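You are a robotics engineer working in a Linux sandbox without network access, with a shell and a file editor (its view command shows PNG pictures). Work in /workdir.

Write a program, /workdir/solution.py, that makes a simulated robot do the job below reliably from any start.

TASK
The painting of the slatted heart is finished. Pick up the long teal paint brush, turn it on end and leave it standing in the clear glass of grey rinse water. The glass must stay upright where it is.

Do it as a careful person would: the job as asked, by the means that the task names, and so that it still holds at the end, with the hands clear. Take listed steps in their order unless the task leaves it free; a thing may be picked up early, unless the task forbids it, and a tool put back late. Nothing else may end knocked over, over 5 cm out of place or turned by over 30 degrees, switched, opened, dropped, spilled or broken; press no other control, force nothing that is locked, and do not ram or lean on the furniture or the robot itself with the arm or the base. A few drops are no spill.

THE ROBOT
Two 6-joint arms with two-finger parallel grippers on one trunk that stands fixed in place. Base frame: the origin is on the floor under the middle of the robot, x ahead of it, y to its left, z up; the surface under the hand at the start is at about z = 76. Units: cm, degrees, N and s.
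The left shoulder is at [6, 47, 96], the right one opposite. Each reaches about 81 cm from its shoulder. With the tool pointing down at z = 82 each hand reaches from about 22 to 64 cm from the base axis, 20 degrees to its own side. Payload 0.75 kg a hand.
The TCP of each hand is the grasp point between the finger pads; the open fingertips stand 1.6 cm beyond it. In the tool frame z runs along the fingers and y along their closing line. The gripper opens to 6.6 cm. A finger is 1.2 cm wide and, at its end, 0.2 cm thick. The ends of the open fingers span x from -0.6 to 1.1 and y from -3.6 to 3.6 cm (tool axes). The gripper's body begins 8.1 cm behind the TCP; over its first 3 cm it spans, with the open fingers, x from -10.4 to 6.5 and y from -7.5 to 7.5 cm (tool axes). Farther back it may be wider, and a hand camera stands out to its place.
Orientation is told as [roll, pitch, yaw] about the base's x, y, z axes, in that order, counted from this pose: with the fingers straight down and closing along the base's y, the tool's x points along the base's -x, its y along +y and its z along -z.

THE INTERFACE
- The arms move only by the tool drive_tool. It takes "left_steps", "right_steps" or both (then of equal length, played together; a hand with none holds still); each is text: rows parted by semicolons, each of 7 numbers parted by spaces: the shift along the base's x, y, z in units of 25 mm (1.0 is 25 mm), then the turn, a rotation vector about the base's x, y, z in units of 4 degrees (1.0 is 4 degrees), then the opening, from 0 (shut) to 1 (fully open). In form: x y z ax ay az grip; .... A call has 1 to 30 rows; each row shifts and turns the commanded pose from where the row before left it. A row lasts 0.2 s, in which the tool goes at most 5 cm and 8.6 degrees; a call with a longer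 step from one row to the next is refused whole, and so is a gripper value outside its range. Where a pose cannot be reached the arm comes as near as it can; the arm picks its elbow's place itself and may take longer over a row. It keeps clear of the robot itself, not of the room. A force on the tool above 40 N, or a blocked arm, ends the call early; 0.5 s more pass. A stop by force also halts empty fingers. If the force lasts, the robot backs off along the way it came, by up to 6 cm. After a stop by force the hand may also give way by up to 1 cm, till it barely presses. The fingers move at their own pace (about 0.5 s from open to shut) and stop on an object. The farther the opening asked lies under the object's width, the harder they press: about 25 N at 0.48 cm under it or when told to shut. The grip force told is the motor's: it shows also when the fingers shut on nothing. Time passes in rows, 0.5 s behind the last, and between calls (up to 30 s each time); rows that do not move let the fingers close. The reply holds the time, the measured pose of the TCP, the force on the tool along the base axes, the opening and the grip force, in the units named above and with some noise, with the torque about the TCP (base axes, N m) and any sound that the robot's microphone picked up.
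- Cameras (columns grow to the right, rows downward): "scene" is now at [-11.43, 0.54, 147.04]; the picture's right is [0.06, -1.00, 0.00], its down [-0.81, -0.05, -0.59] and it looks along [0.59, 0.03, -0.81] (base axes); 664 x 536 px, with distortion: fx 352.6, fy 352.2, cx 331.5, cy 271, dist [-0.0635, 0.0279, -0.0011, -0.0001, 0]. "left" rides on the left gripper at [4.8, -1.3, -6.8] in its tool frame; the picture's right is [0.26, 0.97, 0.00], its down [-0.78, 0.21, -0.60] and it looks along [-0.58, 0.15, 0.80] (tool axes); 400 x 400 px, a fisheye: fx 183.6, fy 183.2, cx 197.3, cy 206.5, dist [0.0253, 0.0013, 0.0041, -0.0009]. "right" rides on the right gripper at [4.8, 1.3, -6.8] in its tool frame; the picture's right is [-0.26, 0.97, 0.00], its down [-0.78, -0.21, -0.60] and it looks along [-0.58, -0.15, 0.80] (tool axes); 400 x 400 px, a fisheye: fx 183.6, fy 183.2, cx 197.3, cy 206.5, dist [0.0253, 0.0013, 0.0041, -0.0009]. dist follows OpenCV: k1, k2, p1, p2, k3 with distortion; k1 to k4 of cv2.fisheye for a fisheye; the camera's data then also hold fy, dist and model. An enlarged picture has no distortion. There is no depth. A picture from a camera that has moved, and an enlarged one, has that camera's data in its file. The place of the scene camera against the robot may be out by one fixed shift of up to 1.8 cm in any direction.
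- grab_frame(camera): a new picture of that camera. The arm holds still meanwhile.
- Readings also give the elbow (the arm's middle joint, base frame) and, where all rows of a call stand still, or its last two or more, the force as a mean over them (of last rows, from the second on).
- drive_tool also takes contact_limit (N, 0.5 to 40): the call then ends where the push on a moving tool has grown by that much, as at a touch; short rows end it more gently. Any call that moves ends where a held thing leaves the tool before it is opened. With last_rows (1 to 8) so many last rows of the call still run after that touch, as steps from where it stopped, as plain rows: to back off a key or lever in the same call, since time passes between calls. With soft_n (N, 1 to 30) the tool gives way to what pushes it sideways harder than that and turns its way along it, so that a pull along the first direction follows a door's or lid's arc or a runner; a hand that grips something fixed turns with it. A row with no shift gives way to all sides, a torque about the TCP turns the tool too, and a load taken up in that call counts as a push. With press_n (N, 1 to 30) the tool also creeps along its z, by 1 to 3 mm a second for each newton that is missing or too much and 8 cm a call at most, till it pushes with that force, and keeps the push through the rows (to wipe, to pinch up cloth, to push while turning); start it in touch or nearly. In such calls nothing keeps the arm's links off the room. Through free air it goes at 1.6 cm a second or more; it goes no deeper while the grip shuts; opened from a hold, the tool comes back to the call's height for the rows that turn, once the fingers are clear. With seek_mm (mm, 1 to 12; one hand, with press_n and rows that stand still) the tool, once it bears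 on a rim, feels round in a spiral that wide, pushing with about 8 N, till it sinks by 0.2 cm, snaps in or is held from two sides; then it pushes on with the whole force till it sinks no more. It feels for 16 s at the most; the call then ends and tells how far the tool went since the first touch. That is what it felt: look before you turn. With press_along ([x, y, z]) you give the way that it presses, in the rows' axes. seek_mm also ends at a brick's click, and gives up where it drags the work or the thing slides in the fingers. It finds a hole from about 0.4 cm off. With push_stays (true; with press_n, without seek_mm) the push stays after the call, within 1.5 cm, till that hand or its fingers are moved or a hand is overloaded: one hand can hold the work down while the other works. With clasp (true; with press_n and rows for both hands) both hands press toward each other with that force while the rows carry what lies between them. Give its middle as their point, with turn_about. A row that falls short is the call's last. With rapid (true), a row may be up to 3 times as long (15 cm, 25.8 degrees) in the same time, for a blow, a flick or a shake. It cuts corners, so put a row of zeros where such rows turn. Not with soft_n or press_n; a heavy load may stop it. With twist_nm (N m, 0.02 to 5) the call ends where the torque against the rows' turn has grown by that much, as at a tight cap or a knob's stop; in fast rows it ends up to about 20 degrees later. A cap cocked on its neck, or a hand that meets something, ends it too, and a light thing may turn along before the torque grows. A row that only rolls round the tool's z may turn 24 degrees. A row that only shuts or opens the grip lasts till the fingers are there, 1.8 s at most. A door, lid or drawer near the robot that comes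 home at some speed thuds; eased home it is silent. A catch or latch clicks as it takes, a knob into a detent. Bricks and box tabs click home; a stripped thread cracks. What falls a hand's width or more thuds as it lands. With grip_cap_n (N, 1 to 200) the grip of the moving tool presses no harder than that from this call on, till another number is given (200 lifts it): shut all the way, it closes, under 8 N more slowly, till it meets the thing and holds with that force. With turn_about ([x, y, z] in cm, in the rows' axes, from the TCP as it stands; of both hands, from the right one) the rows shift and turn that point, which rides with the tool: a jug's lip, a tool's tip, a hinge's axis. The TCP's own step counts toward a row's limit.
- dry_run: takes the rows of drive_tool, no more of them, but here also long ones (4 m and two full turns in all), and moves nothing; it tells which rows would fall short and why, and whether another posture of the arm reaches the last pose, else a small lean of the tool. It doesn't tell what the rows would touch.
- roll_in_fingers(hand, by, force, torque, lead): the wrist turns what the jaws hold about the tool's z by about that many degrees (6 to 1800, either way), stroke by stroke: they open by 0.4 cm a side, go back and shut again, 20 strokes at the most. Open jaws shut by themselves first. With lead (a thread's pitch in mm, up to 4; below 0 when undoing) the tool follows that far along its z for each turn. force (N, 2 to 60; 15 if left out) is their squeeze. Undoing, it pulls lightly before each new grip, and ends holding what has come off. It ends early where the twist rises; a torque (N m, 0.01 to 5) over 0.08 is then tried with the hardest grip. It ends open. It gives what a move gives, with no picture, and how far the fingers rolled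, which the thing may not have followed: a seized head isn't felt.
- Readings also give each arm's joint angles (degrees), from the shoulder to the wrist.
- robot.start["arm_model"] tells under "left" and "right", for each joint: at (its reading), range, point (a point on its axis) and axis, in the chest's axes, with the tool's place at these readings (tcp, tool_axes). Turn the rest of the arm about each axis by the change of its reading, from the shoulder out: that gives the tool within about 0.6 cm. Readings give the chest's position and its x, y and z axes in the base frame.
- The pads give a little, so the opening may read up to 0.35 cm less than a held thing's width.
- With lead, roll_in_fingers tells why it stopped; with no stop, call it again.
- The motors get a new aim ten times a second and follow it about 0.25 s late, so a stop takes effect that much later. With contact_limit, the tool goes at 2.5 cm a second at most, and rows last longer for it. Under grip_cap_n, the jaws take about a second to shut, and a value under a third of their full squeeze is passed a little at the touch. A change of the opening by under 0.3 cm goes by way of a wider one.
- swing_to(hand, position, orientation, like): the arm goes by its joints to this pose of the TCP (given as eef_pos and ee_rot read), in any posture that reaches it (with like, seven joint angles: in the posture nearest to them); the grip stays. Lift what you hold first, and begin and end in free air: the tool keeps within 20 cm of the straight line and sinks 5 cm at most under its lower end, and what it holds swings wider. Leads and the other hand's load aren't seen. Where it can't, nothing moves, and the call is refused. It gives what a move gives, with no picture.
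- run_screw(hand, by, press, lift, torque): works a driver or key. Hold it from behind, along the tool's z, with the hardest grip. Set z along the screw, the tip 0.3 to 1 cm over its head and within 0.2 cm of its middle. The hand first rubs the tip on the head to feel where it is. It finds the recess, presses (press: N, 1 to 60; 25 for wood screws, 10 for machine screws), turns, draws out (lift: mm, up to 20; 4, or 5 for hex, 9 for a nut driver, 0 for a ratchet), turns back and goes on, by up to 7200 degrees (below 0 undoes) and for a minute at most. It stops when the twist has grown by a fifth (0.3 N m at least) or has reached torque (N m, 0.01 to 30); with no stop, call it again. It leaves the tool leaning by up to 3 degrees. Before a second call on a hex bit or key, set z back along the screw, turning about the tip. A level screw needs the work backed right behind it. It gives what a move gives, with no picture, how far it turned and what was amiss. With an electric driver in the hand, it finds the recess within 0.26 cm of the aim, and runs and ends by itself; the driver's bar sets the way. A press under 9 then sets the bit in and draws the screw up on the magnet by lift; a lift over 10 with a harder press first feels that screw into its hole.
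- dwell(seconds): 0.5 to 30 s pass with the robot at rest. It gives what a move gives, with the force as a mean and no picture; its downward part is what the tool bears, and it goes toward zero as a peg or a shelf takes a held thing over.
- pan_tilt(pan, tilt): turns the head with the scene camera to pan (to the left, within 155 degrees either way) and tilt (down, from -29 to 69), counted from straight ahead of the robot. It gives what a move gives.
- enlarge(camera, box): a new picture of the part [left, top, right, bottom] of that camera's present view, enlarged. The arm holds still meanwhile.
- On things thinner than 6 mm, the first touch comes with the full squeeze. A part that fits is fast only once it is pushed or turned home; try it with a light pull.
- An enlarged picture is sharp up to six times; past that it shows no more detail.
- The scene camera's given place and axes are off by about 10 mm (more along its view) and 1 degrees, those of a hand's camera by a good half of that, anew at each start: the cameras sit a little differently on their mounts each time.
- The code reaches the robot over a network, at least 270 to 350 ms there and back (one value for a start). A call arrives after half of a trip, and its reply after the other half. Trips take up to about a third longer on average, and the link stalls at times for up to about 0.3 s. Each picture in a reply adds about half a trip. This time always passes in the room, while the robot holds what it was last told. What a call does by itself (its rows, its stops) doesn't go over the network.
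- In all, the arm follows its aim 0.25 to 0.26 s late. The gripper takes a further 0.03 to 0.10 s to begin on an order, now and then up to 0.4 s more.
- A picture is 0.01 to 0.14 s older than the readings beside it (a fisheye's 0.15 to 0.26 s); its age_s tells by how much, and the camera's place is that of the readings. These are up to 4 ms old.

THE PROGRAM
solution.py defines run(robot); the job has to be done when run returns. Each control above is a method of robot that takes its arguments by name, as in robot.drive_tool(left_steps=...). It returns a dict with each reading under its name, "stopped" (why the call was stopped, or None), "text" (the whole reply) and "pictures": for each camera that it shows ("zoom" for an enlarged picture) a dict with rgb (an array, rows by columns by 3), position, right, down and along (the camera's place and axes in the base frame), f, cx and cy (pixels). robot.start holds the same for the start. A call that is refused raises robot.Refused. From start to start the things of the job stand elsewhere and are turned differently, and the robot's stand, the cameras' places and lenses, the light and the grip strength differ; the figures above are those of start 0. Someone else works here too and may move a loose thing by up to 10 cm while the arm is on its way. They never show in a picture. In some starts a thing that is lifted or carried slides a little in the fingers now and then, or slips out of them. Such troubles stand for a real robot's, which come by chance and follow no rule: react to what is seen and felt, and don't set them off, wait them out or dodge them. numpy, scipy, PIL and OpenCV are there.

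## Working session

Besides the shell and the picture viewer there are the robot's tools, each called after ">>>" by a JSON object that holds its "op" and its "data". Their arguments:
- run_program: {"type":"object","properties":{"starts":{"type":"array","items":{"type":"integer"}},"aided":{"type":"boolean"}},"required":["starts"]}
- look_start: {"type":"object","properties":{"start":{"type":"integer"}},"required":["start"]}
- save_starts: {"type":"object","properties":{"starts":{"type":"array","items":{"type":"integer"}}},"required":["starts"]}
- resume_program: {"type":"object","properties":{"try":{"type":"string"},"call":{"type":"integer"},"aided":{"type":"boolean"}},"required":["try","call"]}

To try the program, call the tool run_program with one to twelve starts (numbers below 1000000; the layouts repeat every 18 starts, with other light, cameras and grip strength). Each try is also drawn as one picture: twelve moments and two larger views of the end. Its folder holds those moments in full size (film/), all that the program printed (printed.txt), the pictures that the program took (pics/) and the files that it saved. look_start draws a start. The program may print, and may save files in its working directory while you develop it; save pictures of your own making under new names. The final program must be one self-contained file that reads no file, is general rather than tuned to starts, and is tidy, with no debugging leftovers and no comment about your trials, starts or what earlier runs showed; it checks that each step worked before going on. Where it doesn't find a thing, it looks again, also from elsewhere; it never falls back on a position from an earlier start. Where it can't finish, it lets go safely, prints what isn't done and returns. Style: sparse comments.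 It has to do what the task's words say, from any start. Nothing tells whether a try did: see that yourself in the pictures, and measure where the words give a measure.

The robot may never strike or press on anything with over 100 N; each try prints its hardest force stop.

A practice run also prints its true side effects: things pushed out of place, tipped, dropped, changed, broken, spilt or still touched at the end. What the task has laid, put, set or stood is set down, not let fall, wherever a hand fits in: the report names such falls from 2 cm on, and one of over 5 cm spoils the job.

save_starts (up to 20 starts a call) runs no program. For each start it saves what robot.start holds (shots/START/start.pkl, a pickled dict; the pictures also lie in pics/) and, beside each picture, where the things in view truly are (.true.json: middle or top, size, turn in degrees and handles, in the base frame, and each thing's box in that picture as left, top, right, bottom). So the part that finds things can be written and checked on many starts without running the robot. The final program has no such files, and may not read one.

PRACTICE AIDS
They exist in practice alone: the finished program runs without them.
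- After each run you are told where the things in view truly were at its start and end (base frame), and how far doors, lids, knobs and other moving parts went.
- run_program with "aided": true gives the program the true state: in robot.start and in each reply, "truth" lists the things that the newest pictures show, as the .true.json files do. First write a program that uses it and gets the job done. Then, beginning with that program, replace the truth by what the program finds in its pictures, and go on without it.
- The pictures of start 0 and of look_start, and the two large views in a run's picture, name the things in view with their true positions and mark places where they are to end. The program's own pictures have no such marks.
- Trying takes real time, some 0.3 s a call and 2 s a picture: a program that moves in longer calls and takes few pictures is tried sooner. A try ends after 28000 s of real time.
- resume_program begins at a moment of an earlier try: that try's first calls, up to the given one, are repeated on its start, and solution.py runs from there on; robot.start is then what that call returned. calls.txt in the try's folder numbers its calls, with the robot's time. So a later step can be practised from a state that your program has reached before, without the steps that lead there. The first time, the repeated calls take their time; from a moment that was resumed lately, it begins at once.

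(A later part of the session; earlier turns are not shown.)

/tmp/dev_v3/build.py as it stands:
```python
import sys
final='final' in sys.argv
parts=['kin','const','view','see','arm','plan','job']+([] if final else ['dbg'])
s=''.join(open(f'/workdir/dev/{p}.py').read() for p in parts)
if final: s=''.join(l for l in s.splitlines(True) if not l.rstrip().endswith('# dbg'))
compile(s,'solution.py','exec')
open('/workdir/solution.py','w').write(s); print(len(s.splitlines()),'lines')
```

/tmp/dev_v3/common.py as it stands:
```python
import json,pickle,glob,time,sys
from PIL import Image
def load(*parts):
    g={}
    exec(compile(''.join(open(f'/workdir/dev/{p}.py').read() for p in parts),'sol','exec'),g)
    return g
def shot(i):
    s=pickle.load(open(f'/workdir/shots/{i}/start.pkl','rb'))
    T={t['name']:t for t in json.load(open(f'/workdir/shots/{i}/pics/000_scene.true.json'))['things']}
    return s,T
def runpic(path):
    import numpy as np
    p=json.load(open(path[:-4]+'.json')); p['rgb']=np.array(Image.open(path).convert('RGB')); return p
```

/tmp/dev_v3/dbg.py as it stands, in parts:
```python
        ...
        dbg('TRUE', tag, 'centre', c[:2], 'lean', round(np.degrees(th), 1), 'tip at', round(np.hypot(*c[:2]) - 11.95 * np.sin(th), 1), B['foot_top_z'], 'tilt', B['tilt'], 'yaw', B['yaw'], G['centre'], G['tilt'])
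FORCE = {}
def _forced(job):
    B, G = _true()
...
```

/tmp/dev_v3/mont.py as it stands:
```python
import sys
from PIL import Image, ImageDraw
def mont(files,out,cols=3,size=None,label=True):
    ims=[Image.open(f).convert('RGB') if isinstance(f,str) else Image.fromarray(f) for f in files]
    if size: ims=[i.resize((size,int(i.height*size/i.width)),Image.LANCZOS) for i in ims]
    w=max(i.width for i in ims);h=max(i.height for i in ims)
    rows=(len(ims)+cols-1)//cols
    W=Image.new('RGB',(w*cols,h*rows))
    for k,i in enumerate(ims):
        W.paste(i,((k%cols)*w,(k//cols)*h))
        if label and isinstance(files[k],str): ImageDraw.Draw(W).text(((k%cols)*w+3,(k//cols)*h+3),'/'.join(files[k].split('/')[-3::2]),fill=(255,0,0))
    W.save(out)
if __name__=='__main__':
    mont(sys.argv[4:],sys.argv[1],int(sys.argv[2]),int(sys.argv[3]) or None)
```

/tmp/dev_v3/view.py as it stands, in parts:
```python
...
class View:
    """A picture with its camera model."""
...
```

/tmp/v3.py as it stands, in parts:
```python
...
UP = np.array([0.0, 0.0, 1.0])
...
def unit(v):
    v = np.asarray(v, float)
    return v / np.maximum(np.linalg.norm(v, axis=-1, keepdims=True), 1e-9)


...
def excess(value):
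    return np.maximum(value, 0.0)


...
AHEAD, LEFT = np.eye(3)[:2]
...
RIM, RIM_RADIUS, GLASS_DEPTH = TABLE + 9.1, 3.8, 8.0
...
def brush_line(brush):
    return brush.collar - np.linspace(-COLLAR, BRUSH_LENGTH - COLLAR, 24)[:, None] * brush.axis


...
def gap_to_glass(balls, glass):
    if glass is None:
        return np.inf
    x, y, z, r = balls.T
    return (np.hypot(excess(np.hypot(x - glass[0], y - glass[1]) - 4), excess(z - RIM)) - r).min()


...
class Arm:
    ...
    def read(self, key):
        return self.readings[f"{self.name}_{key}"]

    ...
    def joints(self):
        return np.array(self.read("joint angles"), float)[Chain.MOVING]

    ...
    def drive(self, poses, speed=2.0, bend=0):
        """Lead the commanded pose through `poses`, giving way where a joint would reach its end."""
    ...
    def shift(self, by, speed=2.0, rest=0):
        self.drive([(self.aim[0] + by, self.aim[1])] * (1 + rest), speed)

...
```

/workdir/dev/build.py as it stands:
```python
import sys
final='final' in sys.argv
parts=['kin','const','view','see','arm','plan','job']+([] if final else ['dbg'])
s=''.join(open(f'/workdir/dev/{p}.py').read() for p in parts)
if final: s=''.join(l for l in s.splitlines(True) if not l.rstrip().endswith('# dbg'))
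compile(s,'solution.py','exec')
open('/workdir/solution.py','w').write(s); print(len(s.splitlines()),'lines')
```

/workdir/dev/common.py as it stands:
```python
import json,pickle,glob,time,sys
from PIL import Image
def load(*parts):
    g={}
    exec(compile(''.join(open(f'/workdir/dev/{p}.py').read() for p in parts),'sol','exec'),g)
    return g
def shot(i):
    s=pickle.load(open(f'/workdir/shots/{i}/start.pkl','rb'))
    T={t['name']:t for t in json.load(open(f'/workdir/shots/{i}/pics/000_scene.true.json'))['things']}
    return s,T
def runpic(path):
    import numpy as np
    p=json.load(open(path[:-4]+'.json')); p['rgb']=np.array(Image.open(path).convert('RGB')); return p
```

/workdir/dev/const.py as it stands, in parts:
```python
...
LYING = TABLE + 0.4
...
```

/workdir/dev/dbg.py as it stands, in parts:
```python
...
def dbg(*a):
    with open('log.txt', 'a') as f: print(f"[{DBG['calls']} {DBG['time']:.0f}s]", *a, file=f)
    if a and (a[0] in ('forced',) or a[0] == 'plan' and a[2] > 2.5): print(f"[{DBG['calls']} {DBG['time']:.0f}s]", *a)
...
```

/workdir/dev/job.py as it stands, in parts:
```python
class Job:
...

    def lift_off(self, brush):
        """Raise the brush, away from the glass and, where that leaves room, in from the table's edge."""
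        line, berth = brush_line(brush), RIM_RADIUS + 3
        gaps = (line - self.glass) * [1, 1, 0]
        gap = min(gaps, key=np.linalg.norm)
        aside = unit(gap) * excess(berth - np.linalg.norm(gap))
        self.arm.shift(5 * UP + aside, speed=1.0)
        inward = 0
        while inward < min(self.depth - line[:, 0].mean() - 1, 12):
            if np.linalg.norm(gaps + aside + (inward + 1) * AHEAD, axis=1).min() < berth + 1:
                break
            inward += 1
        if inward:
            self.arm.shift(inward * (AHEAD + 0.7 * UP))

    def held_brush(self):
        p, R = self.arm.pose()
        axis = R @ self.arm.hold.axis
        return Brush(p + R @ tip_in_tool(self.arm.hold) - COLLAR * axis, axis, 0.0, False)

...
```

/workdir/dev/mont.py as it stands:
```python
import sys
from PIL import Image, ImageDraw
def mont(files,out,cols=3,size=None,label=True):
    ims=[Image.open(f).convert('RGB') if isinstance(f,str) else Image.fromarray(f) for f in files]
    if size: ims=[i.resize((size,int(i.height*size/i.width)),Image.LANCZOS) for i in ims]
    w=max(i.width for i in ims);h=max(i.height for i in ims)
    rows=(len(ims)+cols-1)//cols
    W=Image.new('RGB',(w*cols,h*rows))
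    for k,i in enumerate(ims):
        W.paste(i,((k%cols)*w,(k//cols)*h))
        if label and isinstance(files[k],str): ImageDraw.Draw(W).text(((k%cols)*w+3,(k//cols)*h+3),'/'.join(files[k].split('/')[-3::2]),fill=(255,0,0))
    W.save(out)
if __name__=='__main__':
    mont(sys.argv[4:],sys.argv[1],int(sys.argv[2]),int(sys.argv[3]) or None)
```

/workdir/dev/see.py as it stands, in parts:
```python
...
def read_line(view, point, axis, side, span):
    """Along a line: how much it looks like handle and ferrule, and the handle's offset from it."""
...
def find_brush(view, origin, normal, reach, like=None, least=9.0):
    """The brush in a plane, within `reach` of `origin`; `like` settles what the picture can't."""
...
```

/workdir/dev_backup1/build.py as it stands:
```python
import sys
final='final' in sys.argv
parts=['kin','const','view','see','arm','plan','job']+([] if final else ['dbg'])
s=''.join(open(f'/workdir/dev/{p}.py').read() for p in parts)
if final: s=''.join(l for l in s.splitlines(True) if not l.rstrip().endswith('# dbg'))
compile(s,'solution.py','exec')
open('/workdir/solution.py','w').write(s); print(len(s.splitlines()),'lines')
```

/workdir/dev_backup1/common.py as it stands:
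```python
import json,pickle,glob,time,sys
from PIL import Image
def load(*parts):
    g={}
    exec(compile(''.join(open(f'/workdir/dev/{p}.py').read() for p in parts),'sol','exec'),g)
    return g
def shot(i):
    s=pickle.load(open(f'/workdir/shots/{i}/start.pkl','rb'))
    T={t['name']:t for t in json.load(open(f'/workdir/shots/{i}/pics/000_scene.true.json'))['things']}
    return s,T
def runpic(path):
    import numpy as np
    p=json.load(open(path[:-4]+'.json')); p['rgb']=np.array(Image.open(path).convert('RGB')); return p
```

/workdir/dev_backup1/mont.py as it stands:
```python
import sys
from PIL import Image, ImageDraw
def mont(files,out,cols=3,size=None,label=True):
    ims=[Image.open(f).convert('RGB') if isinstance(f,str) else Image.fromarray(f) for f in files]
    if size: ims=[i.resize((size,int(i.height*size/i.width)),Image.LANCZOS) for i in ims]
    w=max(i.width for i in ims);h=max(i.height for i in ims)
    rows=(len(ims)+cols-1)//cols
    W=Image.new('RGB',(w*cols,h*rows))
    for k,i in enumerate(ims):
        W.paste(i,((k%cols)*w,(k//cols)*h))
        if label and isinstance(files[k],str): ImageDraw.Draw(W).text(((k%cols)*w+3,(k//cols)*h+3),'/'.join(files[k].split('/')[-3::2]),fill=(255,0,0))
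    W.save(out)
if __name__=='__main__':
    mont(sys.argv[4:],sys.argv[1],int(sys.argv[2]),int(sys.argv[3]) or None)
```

```bash
cd /workdir && python3 - <<'E'
import re
p='dev/job.py'; s=open(p).read()
old=s[s.index("    def lift_off(self, brush):"):s.index("    def held_brush(self):")]
new='''    def lift_off(self, brush):
        """Raise the brush, away from the glass and, where that leaves room, in from the table's edge."""
        arm, line = self.arm, brush_line(brush)
        gap = min((line - self.glass) * [1, 1, 0], key=np.linalg.norm)
        aside = unit(gap) * excess(RIM_RADIUS + 3 - np.linalg.norm(gap))
        arm.shift(5 * UP + aside, speed=1.0)
        balls = np.vstack([arm.balls(arm.joints()), np.c_[line + aside, np.ones(len(line))]])
        inward, wanted = 0, min(self.depth - line[:, 0].mean(), 12)
        while inward + 1 <= wanted and gap_to_glass(balls + [inward + 1, 0, 0, 0], self.glass) > 2.8:
            inward += 1
        if inward:
            p, R = arm.aim
            arm.drive([(p + inward * (AHEAD + 0.7 * UP), R)], bend=arm.joints()[2] - 10)

'''
s=s.replace(old,new); open(p,'w').write(s)
p='dev/dbg.py'; s=open(p).read()
s=re.sub(r"FORCE = \{.*?\}\}\n","FORCE = {}\n",s,flags=re.S); open(p,'w').write(s)
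E
grep -n "FORCE =" dev/dbg.py; python3 dev/build.py final && md5sum solution.py && cp solution.py /tmp/v4.py && diff /tmp/v3.py solution.py; awk 'length>112' solution.py; grep -n "dbg" solution.py; python3 -m pyflakes solution.py 2>&1 | head
```

```text
51:FORCE = {}
1220 lines
a9234082b66dbee0fdbd8130d8153cc3  solution.py
138c138
< TABLE, MID_TABLE = 76.0, 39.0
---
> TABLE = 76.0
446a447,454
> def safe_depth(view):
>     """The x at which a load is well in from both the table's edge and the robot's plate."""
>     depths = np.arange(PLATE_EDGE + 3, 50, 0.5)
>     maps = view.sample(grid(TABLE * UP, AHEAD, LEFT, depths, np.arange(-24, 25, 2.0)))
>     white = ((maps[SHADE] > 0.5) & (maps[TINT] < 0.1)).mean(1) > 0.5
>     return depths[np.argmax(white)] + 16
> 
> 
493a502,505
> def longer_end(hold):
>     return max(hold.length, BRUSH_LENGTH - hold.length)
> 
> 
537c549
<         return np.vstack([self.balls(q), [*self.chain.forward(q)[0], self.hold.length - 1]])
---
>         return np.vstack([self.balls(q), [*self.chain.forward(q)[0], longer_end(self.hold) - 1]])
614c626
<     def travel(self, goal, glass, obstacles):
---
>     def travel(self, goal, glass, obstacles, depth):
619c631
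<         inward = np.clip(MID_TABLE - (first[0] + last[0]) / 2, 0, 8) if self.hold else 0
---
>         inward = np.clip(depth - (first[0] + last[0]) / 2, 0, 8) if self.hold else 0
668c680
<     slant, poses = min(55, 60 - grip.pitch), []
---
>     slant, poses = min(55, 60 - grip.pitch) if grip.length > BRUSH_LENGTH / 2 else 0, []
685a698,701
>     lengths = GRIP_AT, 18, 20, 13, 10.5
>     if brush_line(brush)[-1, 0] < PLATE_EDGE + min(len(failed), 3):
>         # The handle may be propped on the robot's plate; the collar is low down even then.
>         lengths = [COLLAR + 1]
687c703
<         (0, 12, -12, 24, -24, 36, -36), (0, 7, -7, 13, -13, 20, -20, 27, -27), (GRIP_AT, 18, 20, 13, 10.5))]
---
>         (0, 12, -12, 24, -24, 36, -36), (0, 7, -7, 13, -13, 20, -20, 27, -27), lengths)]
779c795
<         self.glass = self.brush = self.grip = self.placing = self.watcher = None
---
>         self.glass = self.brush = self.depth = self.grip = self.placing = self.watcher = None
811c827
<         arm.travel(goal, self.glass, obstacles)
---
>         arm.travel(goal, self.glass, obstacles, self.depth)
868c884
<         self.brush, self.glass, self.placing = brush, glass, None
---
>         self.brush, self.glass, self.depth, self.placing = brush, glass, safe_depth(self.overview), None
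899c915
<         """Feel for the table in small steps and leave the fingertips resting lightly on it."""
---
>         """Feel for the table in small steps; end resting lightly on it, or level with it past its edge."""
905a922,923
>             if arm.height_over_table() < -0.6:
>                 return arm.shift(0.6 * UP, rest=1)
910,911c928
<                 arm.shift(0.6 * UP, rest=1)
<                 return
---
>                 return arm.shift(0.6 * UP, rest=1)
936,938c953
<         gaps = (brush_line(seen) - self.glass) * [1, 1, 0]
<         gap = min(gaps, key=np.linalg.norm)
<         arm.shift(5 * UP + unit(gap) * excess(RIM_RADIUS + 3 - np.linalg.norm(gap)), speed=1.0)
---
>         self.lift_off(seen)
940a956,969
>     def lift_off(self, brush):
>         """Raise the brush, away from the glass and, where that leaves room, in from the table's edge."""
>         arm, line = self.arm, brush_line(brush)
>         gap = min((line - self.glass) * [1, 1, 0], key=np.linalg.norm)
>         aside = unit(gap) * excess(RIM_RADIUS + 3 - np.linalg.norm(gap))
>         arm.shift(5 * UP + aside, speed=1.0)
>         balls = np.vstack([arm.balls(arm.joints()), np.c_[line + aside, np.ones(len(line))]])
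>         inward, wanted = 0, min(self.depth - line[:, 0].mean(), 12)
>         while inward + 1 <= wanted and gap_to_glass(balls + [inward + 1, 0, 0, 0], self.glass) > 2.8:
>             inward += 1
>         if inward:
>             p, R = arm.aim
>             arm.drive([(p + inward * (AHEAD + 0.7 * UP), R)], bend=arm.joints()[2] - 10)
> 
1020c1049
<         self.arm.rise(RIM + self.arm.hold.length + 3)
---
>         self.arm.rise(RIM + longer_end(self.arm.hold) + 3)
1107c1136
<         for x, y, yaw in product((32, 38, 44), range(-24, 25, 6), range(0, 360, 45)):
---
>         for x, y, yaw in product(self.depth + np.array([-7, -1, 5]), range(-24, 25, 6), range(0, 360, 45)):
1112c1141
<             cost += 0.03 * np.hypot(x - MID_TABLE, y) + 0.5 * excess(28 - line[:, 0].min())
---
>             cost += 0.03 * np.hypot(x - self.depth, y) + 0.5 * excess(self.depth - 11 - line[:, 0].min())
python3.13: No module named pyflakes
```

```bash
cd /workdir && sed -i 's/np.arange(PLATE_EDGE + 3, 50, 0.5)/np.arange(PLATE_EDGE + 3, 36, 0.5)/' dev/see.py && python3 dev/build.py final && md5sum solution.py && cp solution.py /tmp/v4.py
```

```text
1220 lines
3095c61dbb29dc5fd48959b2cbbe1623  solution.py
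```

>>> {"op": "run_program", "data": {"starts": [810000,810001,810002,810003,810004,810005,810006,810007,810008,810009,810010,810011]}}

```text
start 810000: the program ran to its end; ended at 152 s after 86 calls; force stops 0; side effects: none; picture: runs/050_start810000/film.png
truly, at the start (base frame, cm): teal flat brush middle [50.6, -24.2, 76.4], turned 92.0 degrees; rinse glass middle [45.7, 16.6, 80.6], turned -152.0 degrees
truly, at the end (base frame, cm): teal flat brush middle [48.1, 12.7, 87.3], turned 123.0 degrees; rinse glass middle [45.7, 16.6, 80.6], turned -152.0 degrees; small wooden heart middle [62.9, 36.0, 76.3], turned -80.0 degrees; wooden star middle [69.3, 42.6, 76.3], turned -70.0 degrees; pine plaque middle [68.0, 22.0, 76.6], turned -90.0 degrees; wooden tag middle [76.0, 37.0, 76.3], turned -102.0 degrees
Setback: right arm: stopped in row 8 (right hand): the held thing left the tool; the commanded pose is now the measured one
The brush stands in the glass.

start 810001: the program ran to its end; ended at 110 s after 65 calls; force stops 0; side effects: none; picture: runs/050_start810001/film.png
truly, at the start (base frame, cm): teal flat brush middle [38.0, -10.4, 76.4], turned 139.0 degrees; rinse glass middle [41.2, 13.2, 80.6], turned -104.0 degrees
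truly, at the end (base frame, cm): teal flat brush middle [45.2, 11.5, 86.9], turned 168.0 degrees; rinse glass middle [41.2, 13.2, 80.6], turned -104.0 degrees; small wooden heart middle [62.9, 36.0, 76.3], turned -80.0 degrees; fine brush middle [69.9, 9.1, 76.4], turned -2.0 degrees; wide brush middle [71.0, 4.6, 76.5], turned 2.0 degrees; pine plaque middle [68.0, 22.0, 76.6], turned -90.0 degrees; wooden star middle [69.3, 42.6, 76.3], turned -70.0 degrees
Setback: the brush is not where it was
The brush stands in the glass.

start 810002: the program ran to its end; ended at 92 s after 52 calls; force stops 0; side effects: none; picture: runs/050_start810002/film.png
truly, at the start (base frame, cm): teal flat brush middle [42.7, -15.9, 76.4], turned 4.0 degrees; rinse glass middle [40.0, 12.7, 80.6], turned 31.0 degrees
truly, at the end (base frame, cm): teal flat brush middle [44.5, 11.4, 87.3], turned 167.0 degrees; rinse glass middle [40.0, 12.7, 80.6], turned 31.0 degrees; small wooden heart middle [62.9, 46.0, 76.3], turned -80.0 degrees; pine plaque middle [68.0, 32.0, 76.6], turned -90.0 degrees
The brush stands in the glass.

start 810003: the program ran to its end; ended at 95 s after 58 calls; force stops 0; side effects: none; picture: runs/050_start810003/film.png
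truly, at the start (base frame, cm): teal flat brush middle [37.0, -18.7, 76.4], turned -116.0 degrees; rinse glass middle [40.3, 10.6, 80.6], turned 13.0 degrees; slatted wooden heart middle [67.9, -26.8, 76.4], turned 154.0 degrees
truly, at the end (base frame, cm): teal flat brush middle [44.4, 11.6, 86.7], turned -166.0 degrees; rinse glass middle [40.3, 10.6, 80.6], turned 13.0 degrees; small wooden heart middle [52.9, 36.0, 76.3], turned -80.0 degrees; pine plaque middle [58.0, 22.0, 76.6], turned -90.0 degrees; wide brush middle [61.0, 4.6, 76.5], turned 2.0 degrees; fine brush middle [59.9, 9.1, 76.4], turned -2.0 degrees; wooden star middle [59.3, 42.6, 76.3], turned -70.0 degrees; wooden tag middle [66.0, 37.0, 76.3], turned -102.0 degrees; sanding block middle [70.0, 20.0, 77.4], turned -85.0 degrees; white paint lid middle [73.4, -10.3, 76.6], turned -90.0 degrees
The brush stands in the glass.

start 810004: the program ran to its end; ended at 96 s after 58 calls; force stops 0; side effects: none; picture: runs/050_start810004/film.png
truly, at the start (base frame, cm): teal flat brush middle [32.5, -10.7, 76.4], turned -75.0 degrees; rinse glass middle [32.6, 19.9, 80.6], turned -139.0 degrees; pine plaque middle [58.0, 22.0, 76.6], turned -90.0 degrees; small wooden heart middle [52.9, 36.0, 76.3], turned -80.0 degrees; fine brush middle [59.9, 9.0, 76.4], turned -2.0 degrees; wooden star middle [59.3, 42.6, 76.3], turned -70.0 degrees; wide brush middle [61.0, 4.6, 76.5], turned 2.0 degrees; sanding block middle [70.0, 20.0, 77.4], turned -85.0 degrees; wooden tag middle [66.0, 37.0, 76.3], turned -102.0 degrees
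truly, at the end (base frame, cm): teal flat brush middle [36.8, 19.2, 86.7], turned 174.0 degrees; rinse glass middle [32.6, 19.9, 80.6], turned -139.0 degrees; fine brush middle [59.9, 9.0, 76.4], turned -2.0 degrees; pine plaque middle [58.0, 22.0, 76.6], turned -90.0 degrees; wide brush middle [61.0, 4.6, 76.5], turned 2.0 degrees; small wooden heart middle [52.9, 36.0, 76.3], turned -80.0 degrees
The brush stands in the glass.

start 810005: the program ran to its end; ended at 126 s after 71 calls; force stops 0; side effects: none; picture: runs/050_start810005/film.png
truly, at the start (base frame, cm): teal flat brush middle [33.8, -11.1, 76.4], turned -26.0 degrees; rinse glass middle [37.3, 8.2, 80.6], turned -134.0 degrees; pine plaque middle [63.0, 17.0, 76.6], turned -90.0 degrees; fine brush middle [64.9, 4.1, 76.4], turned -2.0 degrees; small wooden heart middle [57.9, 31.0, 76.3], turned -80.0 degrees; wide brush middle [66.0, -0.4, 76.5], turned 2.0 degrees
truly, at the end (base frame, cm): teal flat brush middle [41.3, 9.7, 86.7], turned -162.0 degrees; rinse glass middle [37.3, 8.2, 80.6], turned -134.0 degrees; small wooden heart middle [57.9, 31.0, 76.3], turned -80.0 degrees; wooden star middle [64.3, 37.6, 76.3], turned -70.0 degrees; fine brush middle [64.9, 4.1, 76.4], turned -2.0 degrees; wide brush middle [66.0, -0.4, 76.5], turned 2.0 degrees; pine plaque middle [63.0, 17.0, 76.6], turned -90.0 degrees; wooden tag middle [71.0, 32.0, 76.3], turned -102.0 degrees
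Setback: the brush is not between the fingers
The brush stands in the glass.

start 810006: the program ran to its end; ended at 148 s after 91 calls; force stops 0; side effects: none; picture: runs/050_start810006/film.png
truly, at the start (base frame, cm): teal flat brush middle [34.5, -12.0, 76.4], turned 57.0 degrees; rinse glass middle [32.5, 8.2, 80.6], turned 22.0 degrees; pine plaque middle [63.0, 17.0, 76.6], turned -90.0 degrees; small wooden heart middle [57.9, 31.0, 76.3], turned -80.0 degrees; fine brush middle [64.9, 4.0, 76.4], turned -2.0 degrees
truly, at the end (base frame, cm): teal flat brush middle [32.6, 4.0, 86.8], turned 89.0 degrees; rinse glass middle [32.5, 8.2, 80.6], turned 22.0 degrees; fine brush middle [64.9, 4.0, 76.4], turned -2.0 degrees; small wooden heart middle [57.9, 31.0, 76.3], turned -80.0 degrees; wide brush middle [66.0, -0.4, 76.5], turned 2.0 degrees
Setback: the brush is not where it was
The brush stands in the glass.

start 810007: the program ran to its end; ended at 114 s after 74 calls; force stops 0; side effects: none; picture: runs/050_start810007/film.png
truly, at the start (base frame, cm): teal flat brush middle [32.0, -14.9, 76.4], turned -106.0 degrees; rinse glass middle [43.9, 12.9, 80.6], turned -98.0 degrees; pine plaque middle [63.0, 17.0, 76.6], turned -90.0 degrees; small wooden heart middle [57.9, 31.0, 76.3], turned -80.0 degrees
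truly, at the end (base frame, cm): teal flat brush middle [48.1, 13.0, 86.7], turned 179.0 degrees; rinse glass middle [43.9, 12.9, 80.6], turned -98.0 degrees; small wooden heart middle [57.9, 31.0, 76.3], turned -80.0 degrees; wooden star middle [64.3, 37.6, 76.3], turned -70.0 degrees; fine brush middle [64.9, 4.1, 76.4], turned -2.0 degrees; pine plaque middle [63.0, 17.0, 76.6], turned -90.0 degrees; wide brush middle [66.0, -0.4, 76.5], turned 2.0 degrees; wooden tag middle [71.0, 32.0, 76.3], turned -102.0 degrees; sanding block middle [75.0, 15.0, 77.4], turned -85.0 degrees
Setback: the brush is not between the fingers
The brush stands in the glass.

start 810008: the program ran to its end; ended at 94 s after 58 calls; force stops 0; side effects: none; picture: runs/050_start810008/film.png
truly, at the start (base frame, cm): teal flat brush middle [32.9, -10.2, 76.4], turned -68.0 degrees; rinse glass middle [42.9, 8.5, 80.6], turned -65.0 degrees; fine brush middle [64.9, 14.1, 76.4], turned -2.0 degrees; pine plaque middle [63.0, 27.0, 76.6], turned -90.0 degrees; wide brush middle [66.0, 9.6, 76.5], turned 2.0 degrees
truly, at the end (base frame, cm): teal flat brush middle [47.1, 7.7, 86.8], turned 175.0 degrees; rinse glass middle [42.9, 8.5, 80.6], turned -65.0 degrees; small wooden heart middle [57.9, 41.0, 76.3], turned -80.0 degrees; pine plaque middle [63.0, 27.0, 76.6], turned -90.0 degrees; wooden star middle [64.3, 47.6, 76.3], turned -70.0 degrees; wide brush middle [66.0, 9.6, 76.5], turned 2.0 degrees; fine brush middle [64.9, 14.1, 76.4], turned -2.0 degrees; wooden tag middle [71.0, 42.0, 76.3], turned -102.0 degrees; sanding block middle [75.0, 25.0, 77.4], turned -85.0 degrees; white paint lid middle [78.4, -5.3, 76.6], turned -90.0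 degrees; slatted wooden heart middle [72.9, -21.8, 76.4], turned 154.0 degrees
The brush stands in the glass.

start 810009: the program ran to its end; ended at 98 s after 54 calls; force stops 0; side effects: none; picture: runs/050_start810009/film.png
truly, at the start (base frame, cm): teal flat brush middle [34.4, 9.3, 76.4], turned -30.0 degrees; rinse glass middle [52.0, 31.6, 80.6], turned 101.0 degrees
truly, at the end (base frame, cm): teal flat brush middle [56.3, 33.3, 87.3], turned -159.0 degrees; rinse glass middle [52.0, 31.6, 80.6], turned 101.0 degrees; small wooden heart middle [57.9, 51.0, 76.3], turned -80.0 degrees; pine plaque middle [63.0, 37.0, 76.6], turned -90.0 degrees; wooden star middle [64.3, 57.6, 76.3], turned -70.0 degrees; wooden tag middle [71.0, 52.0, 76.3], turned -102.0 degrees; sanding block middle [75.0, 35.0, 77.4], turned -85.0 degrees; fine brush middle [65.0, 24.0, 76.4], turned -2.0 degrees; paint-clogged sandpaper middle [78.5, 58.5, 76.0]; slatted wooden heart middle [72.9, -11.8, 76.4], turned 154.0 degrees; wide brush middle [66.0, 19.6, 76.5], turned 2.0 degrees
The brush stands in the glass.

start 810010: the program ran to its end; ended at 114 s after 71 calls; force stops 0; side effects: none; picture: runs/050_start810010/film.png
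truly, at the start (base frame, cm): teal flat brush middle [46.2, -10.1, 76.4], turned 101.0 degrees; rinse glass middle [33.9, 7.8, 80.6], turned 82.0 degrees; fine brush middle [64.9, 14.1, 76.4], turned -2.0 degrees; pine plaque middle [63.0, 27.0, 76.6], turned -90.0 degrees; wide brush middle [66.0, 9.6, 76.5], turned 2.0 degrees
truly, at the end (base frame, cm): teal flat brush middle [37.5, 6.9, 87.3], turned 180.0 degrees; rinse glass middle [32.9, 7.1, 80.6], turned 74.0 degrees; small wooden heart middle [57.9, 41.0, 76.3], turned -80.0 degrees; pine plaque middle [63.0, 27.0, 76.6], turned -90.0 degrees; wooden star middle [64.3, 47.6, 76.3], turned -70.0 degrees; fine brush middle [64.9, 14.1, 76.4], turned -2.0 degrees; wide brush middle [66.0, 9.6, 76.5], turned 2.0 degrees
The brush stands in the glass.

start 810011: the program ran to its end; ended at 93 s after 57 calls; force stops 0; side effects: none; picture: runs/050_start810011/film.png
truly, at the start (base frame, cm): teal flat brush middle [30.1, -17.4, 76.4], turned -84.0 degrees; rinse glass middle [40.7, 10.3, 80.6], turned 162.0 degrees; pine plaque middle [58.0, 12.0, 76.6], turned -90.0 degrees; small wooden heart middle [52.9, 26.0, 76.3], turned -80.0 degrees; fine brush middle [59.9, -0.9, 76.4], turned -2.0 degrees; wide brush middle [61.0, -5.4, 76.5], turned 2.0 degrees; wooden star middle [59.3, 32.6, 76.3], turned -70.0 degrees
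truly, at the end (base frame, cm): teal flat brush middle [44.6, 11.7, 86.7], turned -160.0 degrees; rinse glass middle [40.7, 10.3, 80.6], turned 162.0 degrees; fine brush middle [59.9, -0.9, 76.4], turned -2.0 degrees; small wooden heart middle [52.9, 26.0, 76.3], turned -80.0 degrees; wide brush middle [61.0, -5.4, 76.5], turned 2.0 degrees; pine plaque middle [58.0, 12.0, 76.6], turned -90.0 degrees; wooden star middle [59.3, 32.6, 76.3], turned -70.0 degrees; sanding block middle [70.0, 10.0, 77.4], turned -85.0 degrees; wooden tag middle [66.0, 27.0, 76.3], turned -102.0 degrees
The brush stands in the glass.
```

```bash
cd /workdir && R=runs/050_start810010; cat $R/calls.txt | tr '\n' ';'; echo; ls $R/pics | grep png | tr '\n' ' '; ls $R/film
```

```text
1 3.0 s drive_tool;2 6.1 s drive_tool;3 7.5 s pan_tilt;4 7.9 s grab_frame;5 14.3 s drive_tool;6 14.7 s grab_frame;7 16.7 s drive_tool;8 17.1 s grab_frame;9 18.5 s drive_tool;10 20.2 s drive_tool;11 21.4 s drive_tool;12 22.6 s drive_tool;13 23.9 s drive_tool;14 25.1 s drive_tool;15 26.4 s drive_tool;16 26.7 s grab_frame;17 28.1 s drive_tool;18 29.3 s drive_tool;19 31.2 s drive_tool;20 34.5 s drive_tool;21 38.8 s drive_tool;22 45.9 s drive_tool;23 47.6 s drive_tool;24 47.9 s grab_frame;25 49.1 s drive_tool;26 50.1 s drive_tool;27 50.5 s enlarge;28 51.3 s grab_frame;29 52.4 s enlarge;30 56.3 s drive_tool;31 56.7 s grab_frame;32 57.9 s drive_tool;33 59.0 s drive_tool;34 59.4 s enlarge;35 60.5 s enlarge;36 66.1 s drive_tool;37 69.2 s drive_tool;38 69.6 s grab_frame;39 70.9 s drive_tool;40 72.0 s drive_tool;41 72.4 s enlarge;42 73.2 s enlarge;43 75.6 s drive_tool;44 76.7 s drive_tool;45 77.0 s enlarge;46 77.8 s enlarge;47 81.4 s drive_tool;48 82.4 s drive_tool;49 82.8 s enlarge;50 83.7 s enlarge;51 87.0 s drive_tool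;52 87.3 s enlarge;53 88.2 s enlarge;54 91.8 s drive_tool;55 93.0 s drive_tool;56 94.0 s drive_tool;57 94.3 s enlarge;58 95.1 s enlarge;59 98.0 s drive_tool;60 99.1 s drive_tool;61 99.5 s enlarge;62 100.1 s enlarge;63 102.6 s drive_tool;64 104.1 s drive_tool;65 105.5 s drive_tool;66 107.0 s drive_tool;67 108.2 s drive_tool;68 111.0 s drive_tool;69 113.0 s drive_tool;70 113.3 s enlarge;71 113.9 s enlarge;
000_left.png 000_right.png 000_scene.png 005_scene.png 008_right.png 010_right.png 020_right.png 030_left.png 033_zoom.png 034_scene.png 035_zoom.png 038_left.png 041_zoom.png 042_zoom.png 046_left.png 050_zoom.png 051_zoom.png 054_zoom.png 055_zoom.png 059_zoom.png 060_zoom.png 063_zoom.png 064_zoom.png 069_zoom.png 070_zoom.png 074_zoom.png 075_zoom.png 085_zoom.png 086_zoom.png 00_0s.png
01_8s.png
02_15s.png
03_27s.png
04_46s.png
05_51s.png
06_66s.png
07_72s.png
08_84s.png
09_98s.png
10_104s.png
11_114s.png
```

View /workdir/runs/050_start810010/film.png

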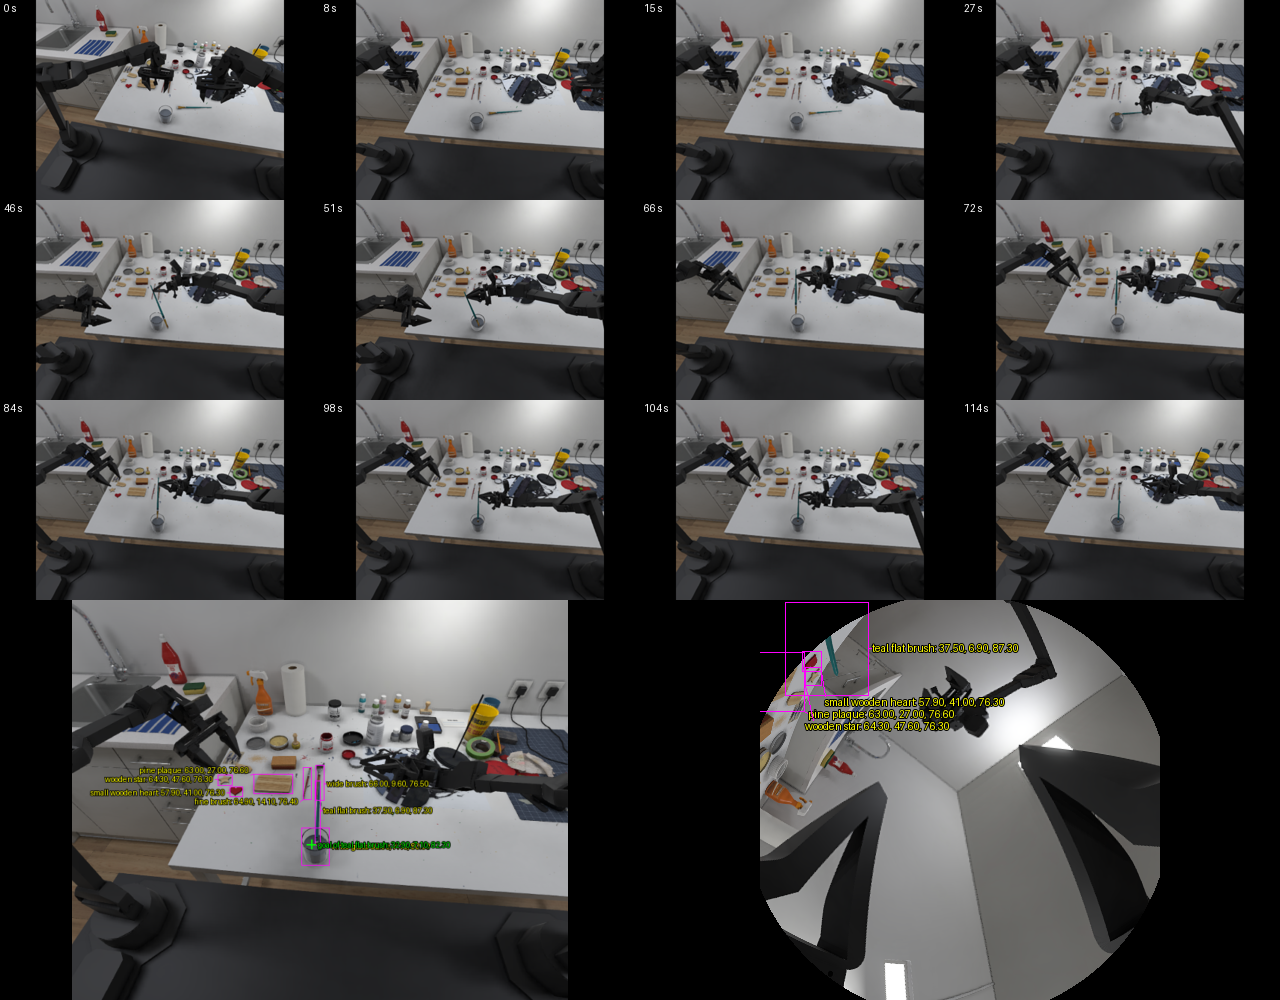

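```bash
cd /workdir && R=runs/050_start810010; python3 - <<'E'
from PIL import Image,ImageDraw
R='/workdir/runs/050_start810010/'
fs=['film/01_8s.png','film/02_15s.png','film/03_27s.png','film/04_46s.png','film/05_51s.png','pics/034_scene.png','film/06_66s.png','film/11_114s.png']
M=Image.new('RGB',(1800,900))
for i,f in enumerate(fs):
    im=Image.open(R+f).convert('RGB'); s=im.size[0]/664
    c=im.crop([int(v*s) for v in (250,190,430,370)]).resize((450,450),Image.LANCZOS); ImageDraw.Draw(c).text((4,4),f,fill='red'); M.paste(c,(i%4*450,i//4*450))
M.save('/tmp/m1.png')
E
python3 dev/mont.py /tmp/m2.png 4 450 $R/pics/008_right.png $R/pics/010_right.png $R/pics/020_right.png $R/pics/030_left.png $R/pics/033_zoom.png $R/pics/035_zoom.png $R/pics/041_zoom.png $R/pics/042_zoom.png
```

```text
(no output)
```

View /tmp/m1.png

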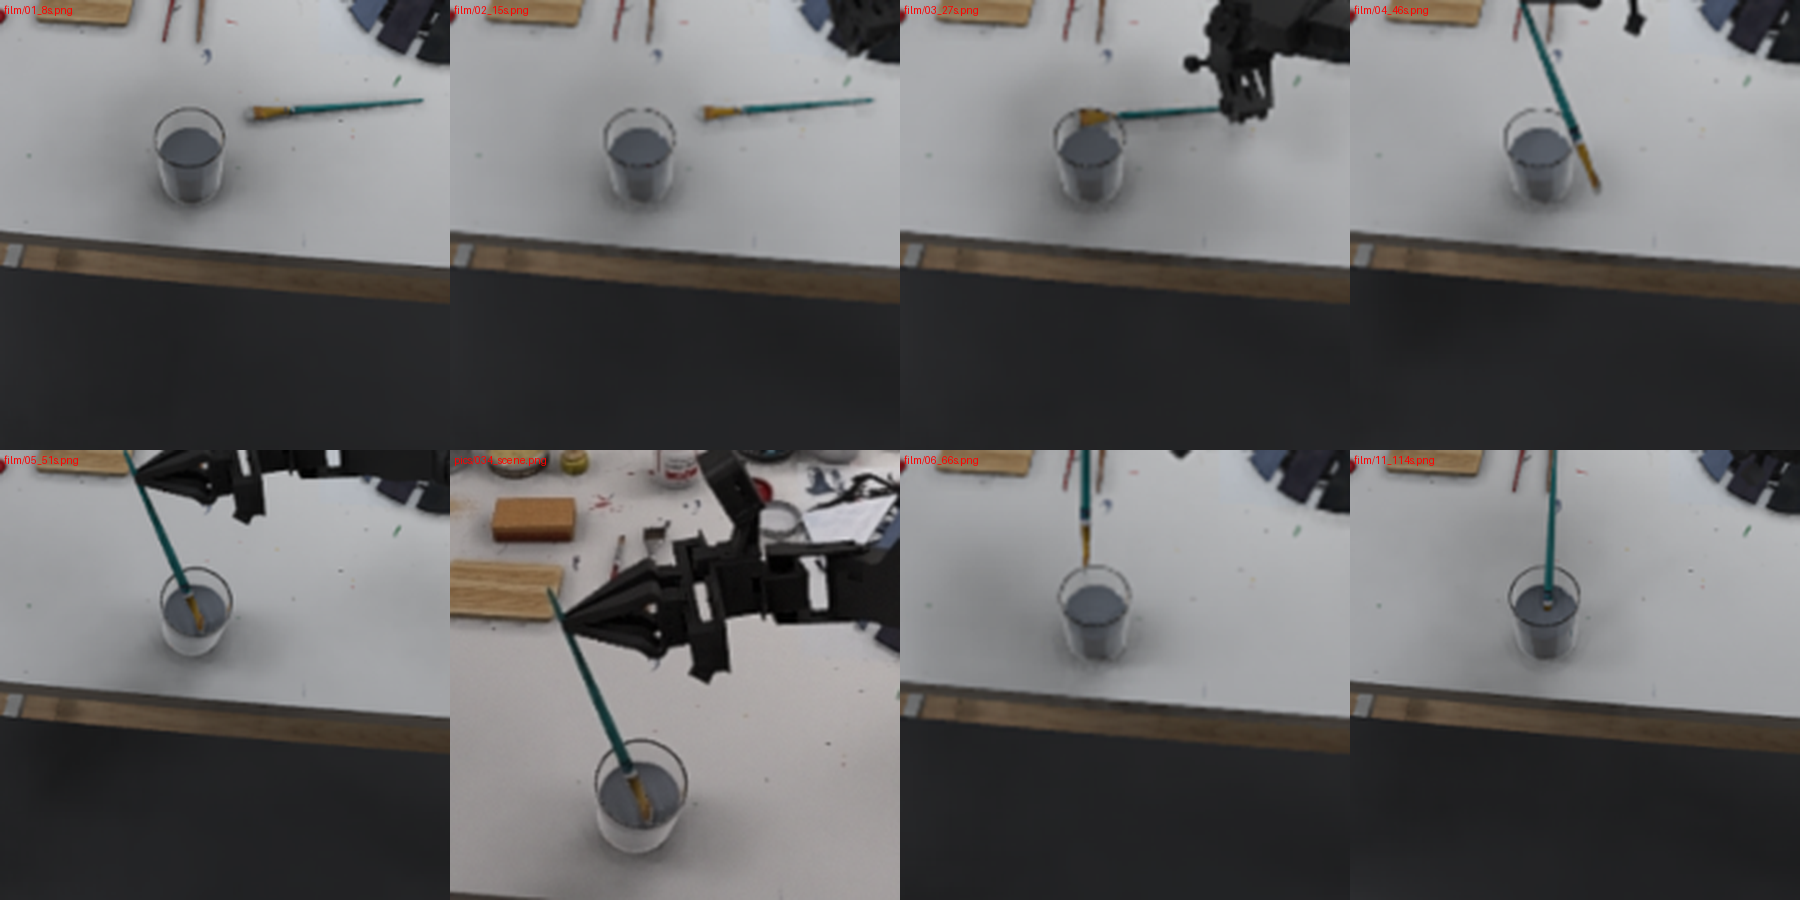

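View /tmp/m2.png

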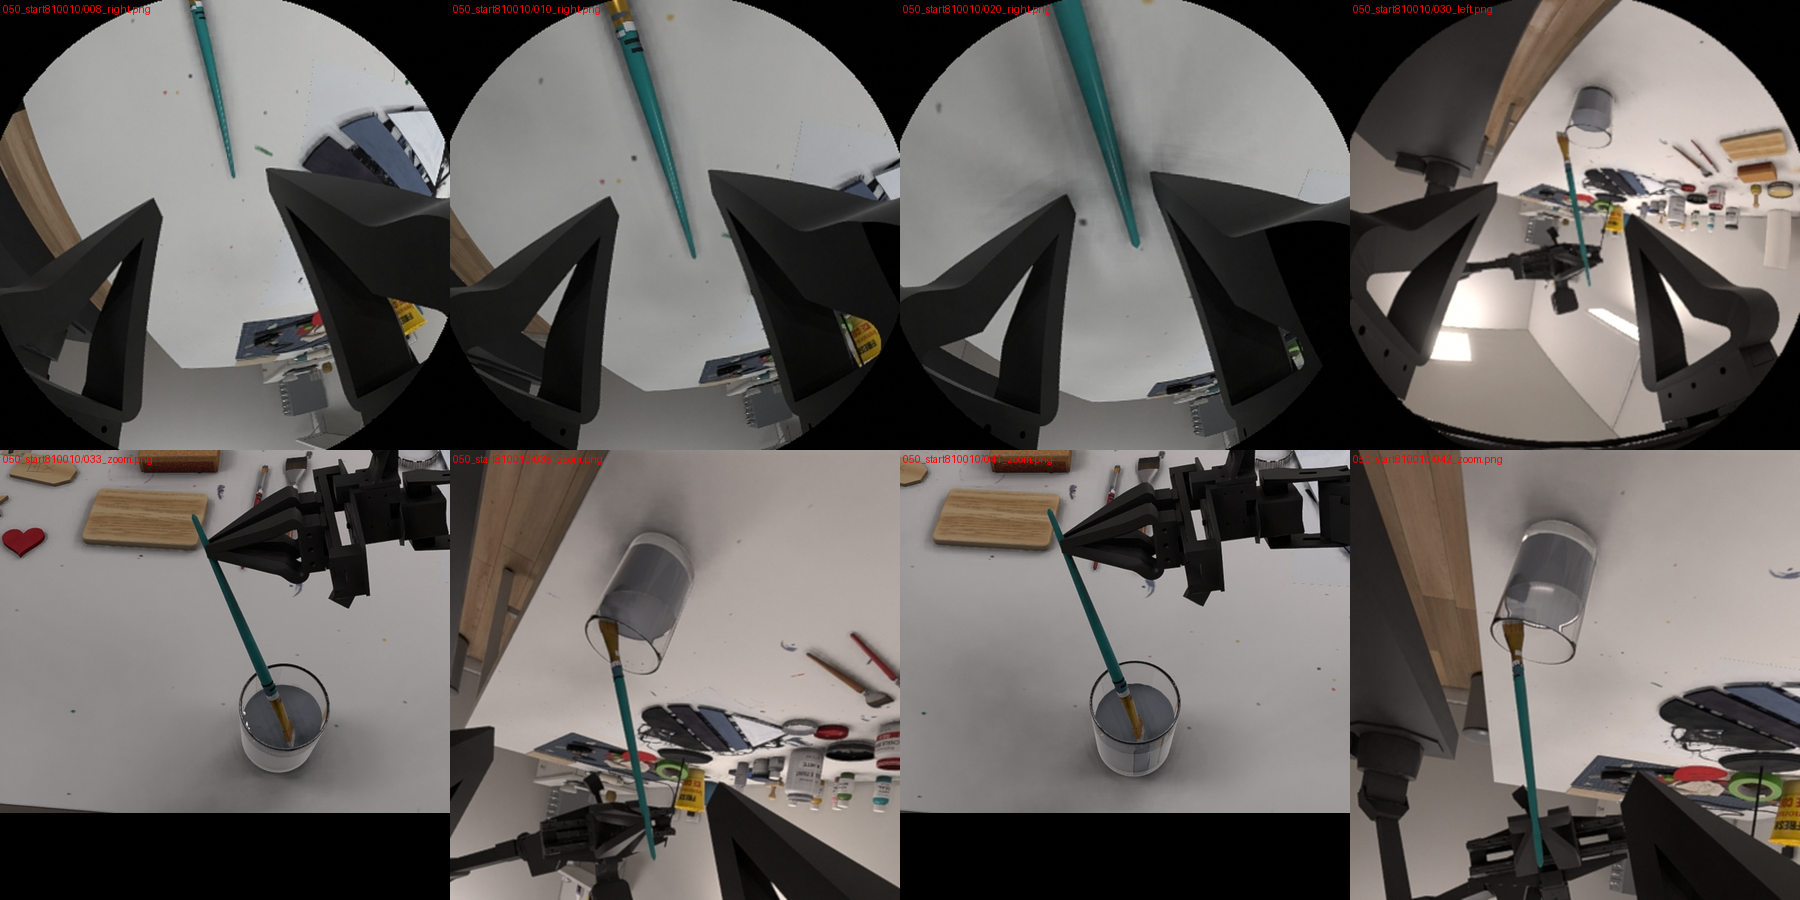

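```bash
cd /workdir && cat > /tmp/re1.py <<'E'
import sys; sys.path.insert(0,'/workdir/dev')
from common import *
import numpy as np
g=load('kin','const','view','see'); globals().update(g)
np.set_printoptions(precision=1,suppress=True,linewidth=200)
R='/workdir/runs/050_start810010/pics/'
v=View(runpic(R+'005_scene.png')); b=find_brush(v,np.array([42,0,LYING]),UP,55); print('survey',b, b.collar-6.25*b.axis)
for f,back,reach,least in (('008_right',6,20,5),('010_right',6,20,5),('020_right',9,12,4)):
    v=View(runpic(R+f+'.png')); s=find_brush(v,b.collar-back*b.axis,UP,reach,b,least=least)
    print(f,v.eye,s,s.collar-6.25*s.axis,'shift',(s.collar-9*s.axis)-(b.collar-9*b.axis))
    span=np.arange(-10,26,1.0); t,go,c,o=read_line(v,s.collar,-s.axis,np.cross(UP,s.axis),span)
    print(' span',span.astype(int)); print(' teal',t); print(' gold',go); print(' clear',c.astype(int))
    if back==6: b=s
E
python3 /tmp/re1.py
```

```text
survey Brush(collar=array([44.1, -5.3, 76.4]), axis=array([-0.2,  1. ,  0. ]), score=np.float32(20.244108), collar_seen=np.True_) [ 45.2 -11.5  76.4]
008_right [ 45.8 -10.4  98.5] Brush(collar=array([44.3, -1.1, 76.4]), axis=array([-0.1,  1. ,  0. ]), score=np.float32(16.243881), collar_seen=np.False_) [45.  -7.3 76.4] shift [-0.4  4.2  0. ]
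 span [-10  -9  -8  -7  -6  -5  -4  -3  -2  -1   0   1   2   3   4   5   6   7   8   9  10  11  12  13  14  15  16  17  18  19  20  21  22  23  24  25]
 teal [0. 0. 0. 0. 0. 0. 0. 0. 0. 0. 1. 1. 1. 1. 1. 1. 1. 1. 1. 1. 1. 1. 1. 1. 1. 1. 1. 1. 1. 0. 0. 0. 0. 0. 0. 0.]
 gold [0. 0. 0. 0. 0. 0. 0. 0. 0. 0. 0. 0. 0. 0. 0. 0. 0. 0. 0. 0. 0. 0. 0. 0. 0. 0. 0. 0. 0. 0. 0. 0. 0. 0. 0. 0.]
 clear [0 0 0 0 0 0 0 0 0 0 1 1 1 1 1 1 1 1 1 1 1 1 1 1 1 1 1 1 1 1 1 1 1 1 1 1]
010_right [46.3 -5.8 90.3] Brush(collar=array([44.3, -0.2, 76.4]), axis=array([-0.1,  1. ,  0. ]), score=np.float32(16.959211), collar_seen=np.True_) [45.  -6.4 76.4] shift [-0.   0.9  0. ]
 span [-10  -9  -8  -7  -6  -5  -4  -3  -2  -1   0   1   2   3   4   5   6   7   8   9  10  11  12  13  14  15  16  17  18  19  20  21  22  23  24  25]
 teal [0. 0. 0. 0. 0. 0. 0. 0. 0. 0. 0. 1. 1. 1. 1. 1. 1. 1. 1. 1. 1. 1. 1. 1. 1. 1. 1. 1. 1. 1. 0. 0. 0. 0. 0. 0.]
 gold [0. 0. 0. 0. 0. 0. 0. 0. 0. 0. 1. 0. 0. 0. 0. 0. 0. 0. 0. 0. 0. 0. 0. 0. 0. 0. 0. 0. 0. 0. 0. 0. 0. 0. 0. 0.]
 clear [0 0 0 0 0 0 0 0 0 0 1 1 1 1 1 1 1 1 1 1 1 1 1 1 1 1 1 1 1 1 1 1 1 1 1 1]
020_right [46.1 -4.9 84.8] Brush(collar=array([44.1,  5.8, 76.4]), axis=array([-0.1,  1. ,  0. ]), score=np.float32(11.436572), collar_seen=np.False_) [44.7 -0.5 76.4] shift [-0.3  5.9  0. ]
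 span [-10  -9  -8  -7  -6  -5  -4  -3  -2  -1   0   1   2   3   4   5   6   7   8   9  10  11  12  13  14  15  16  17  18  19  20  21  22  23  24  25]
 teal [0. 0. 0. 0. 0. 0. 0. 0. 0. 0. 0. 0. 0. 0. 0. 0. 0. 1. 1. 1. 1. 1. 1. 1. 1. 1. 1. 1. 1. 0. 0. 0. 0. 0. 0. 0.]
 gold [0. 0. 0. 0. 0. 0. 0. 0. 0. 0. 0. 0. 0. 0. 0. 0. 0. 0. 0. 0. 0. 0. 0. 0. 0. 0. 0. 0. 0. 0. 0. 0. 0. 0. 0. 0.]
 clear [0 0 0 0 0 0 0 0 0 0 0 0 0 0 0 0 0 1 1 1 1 1 1 1 1 1 1 1 1 1 1 1 1 1 1 1]
```

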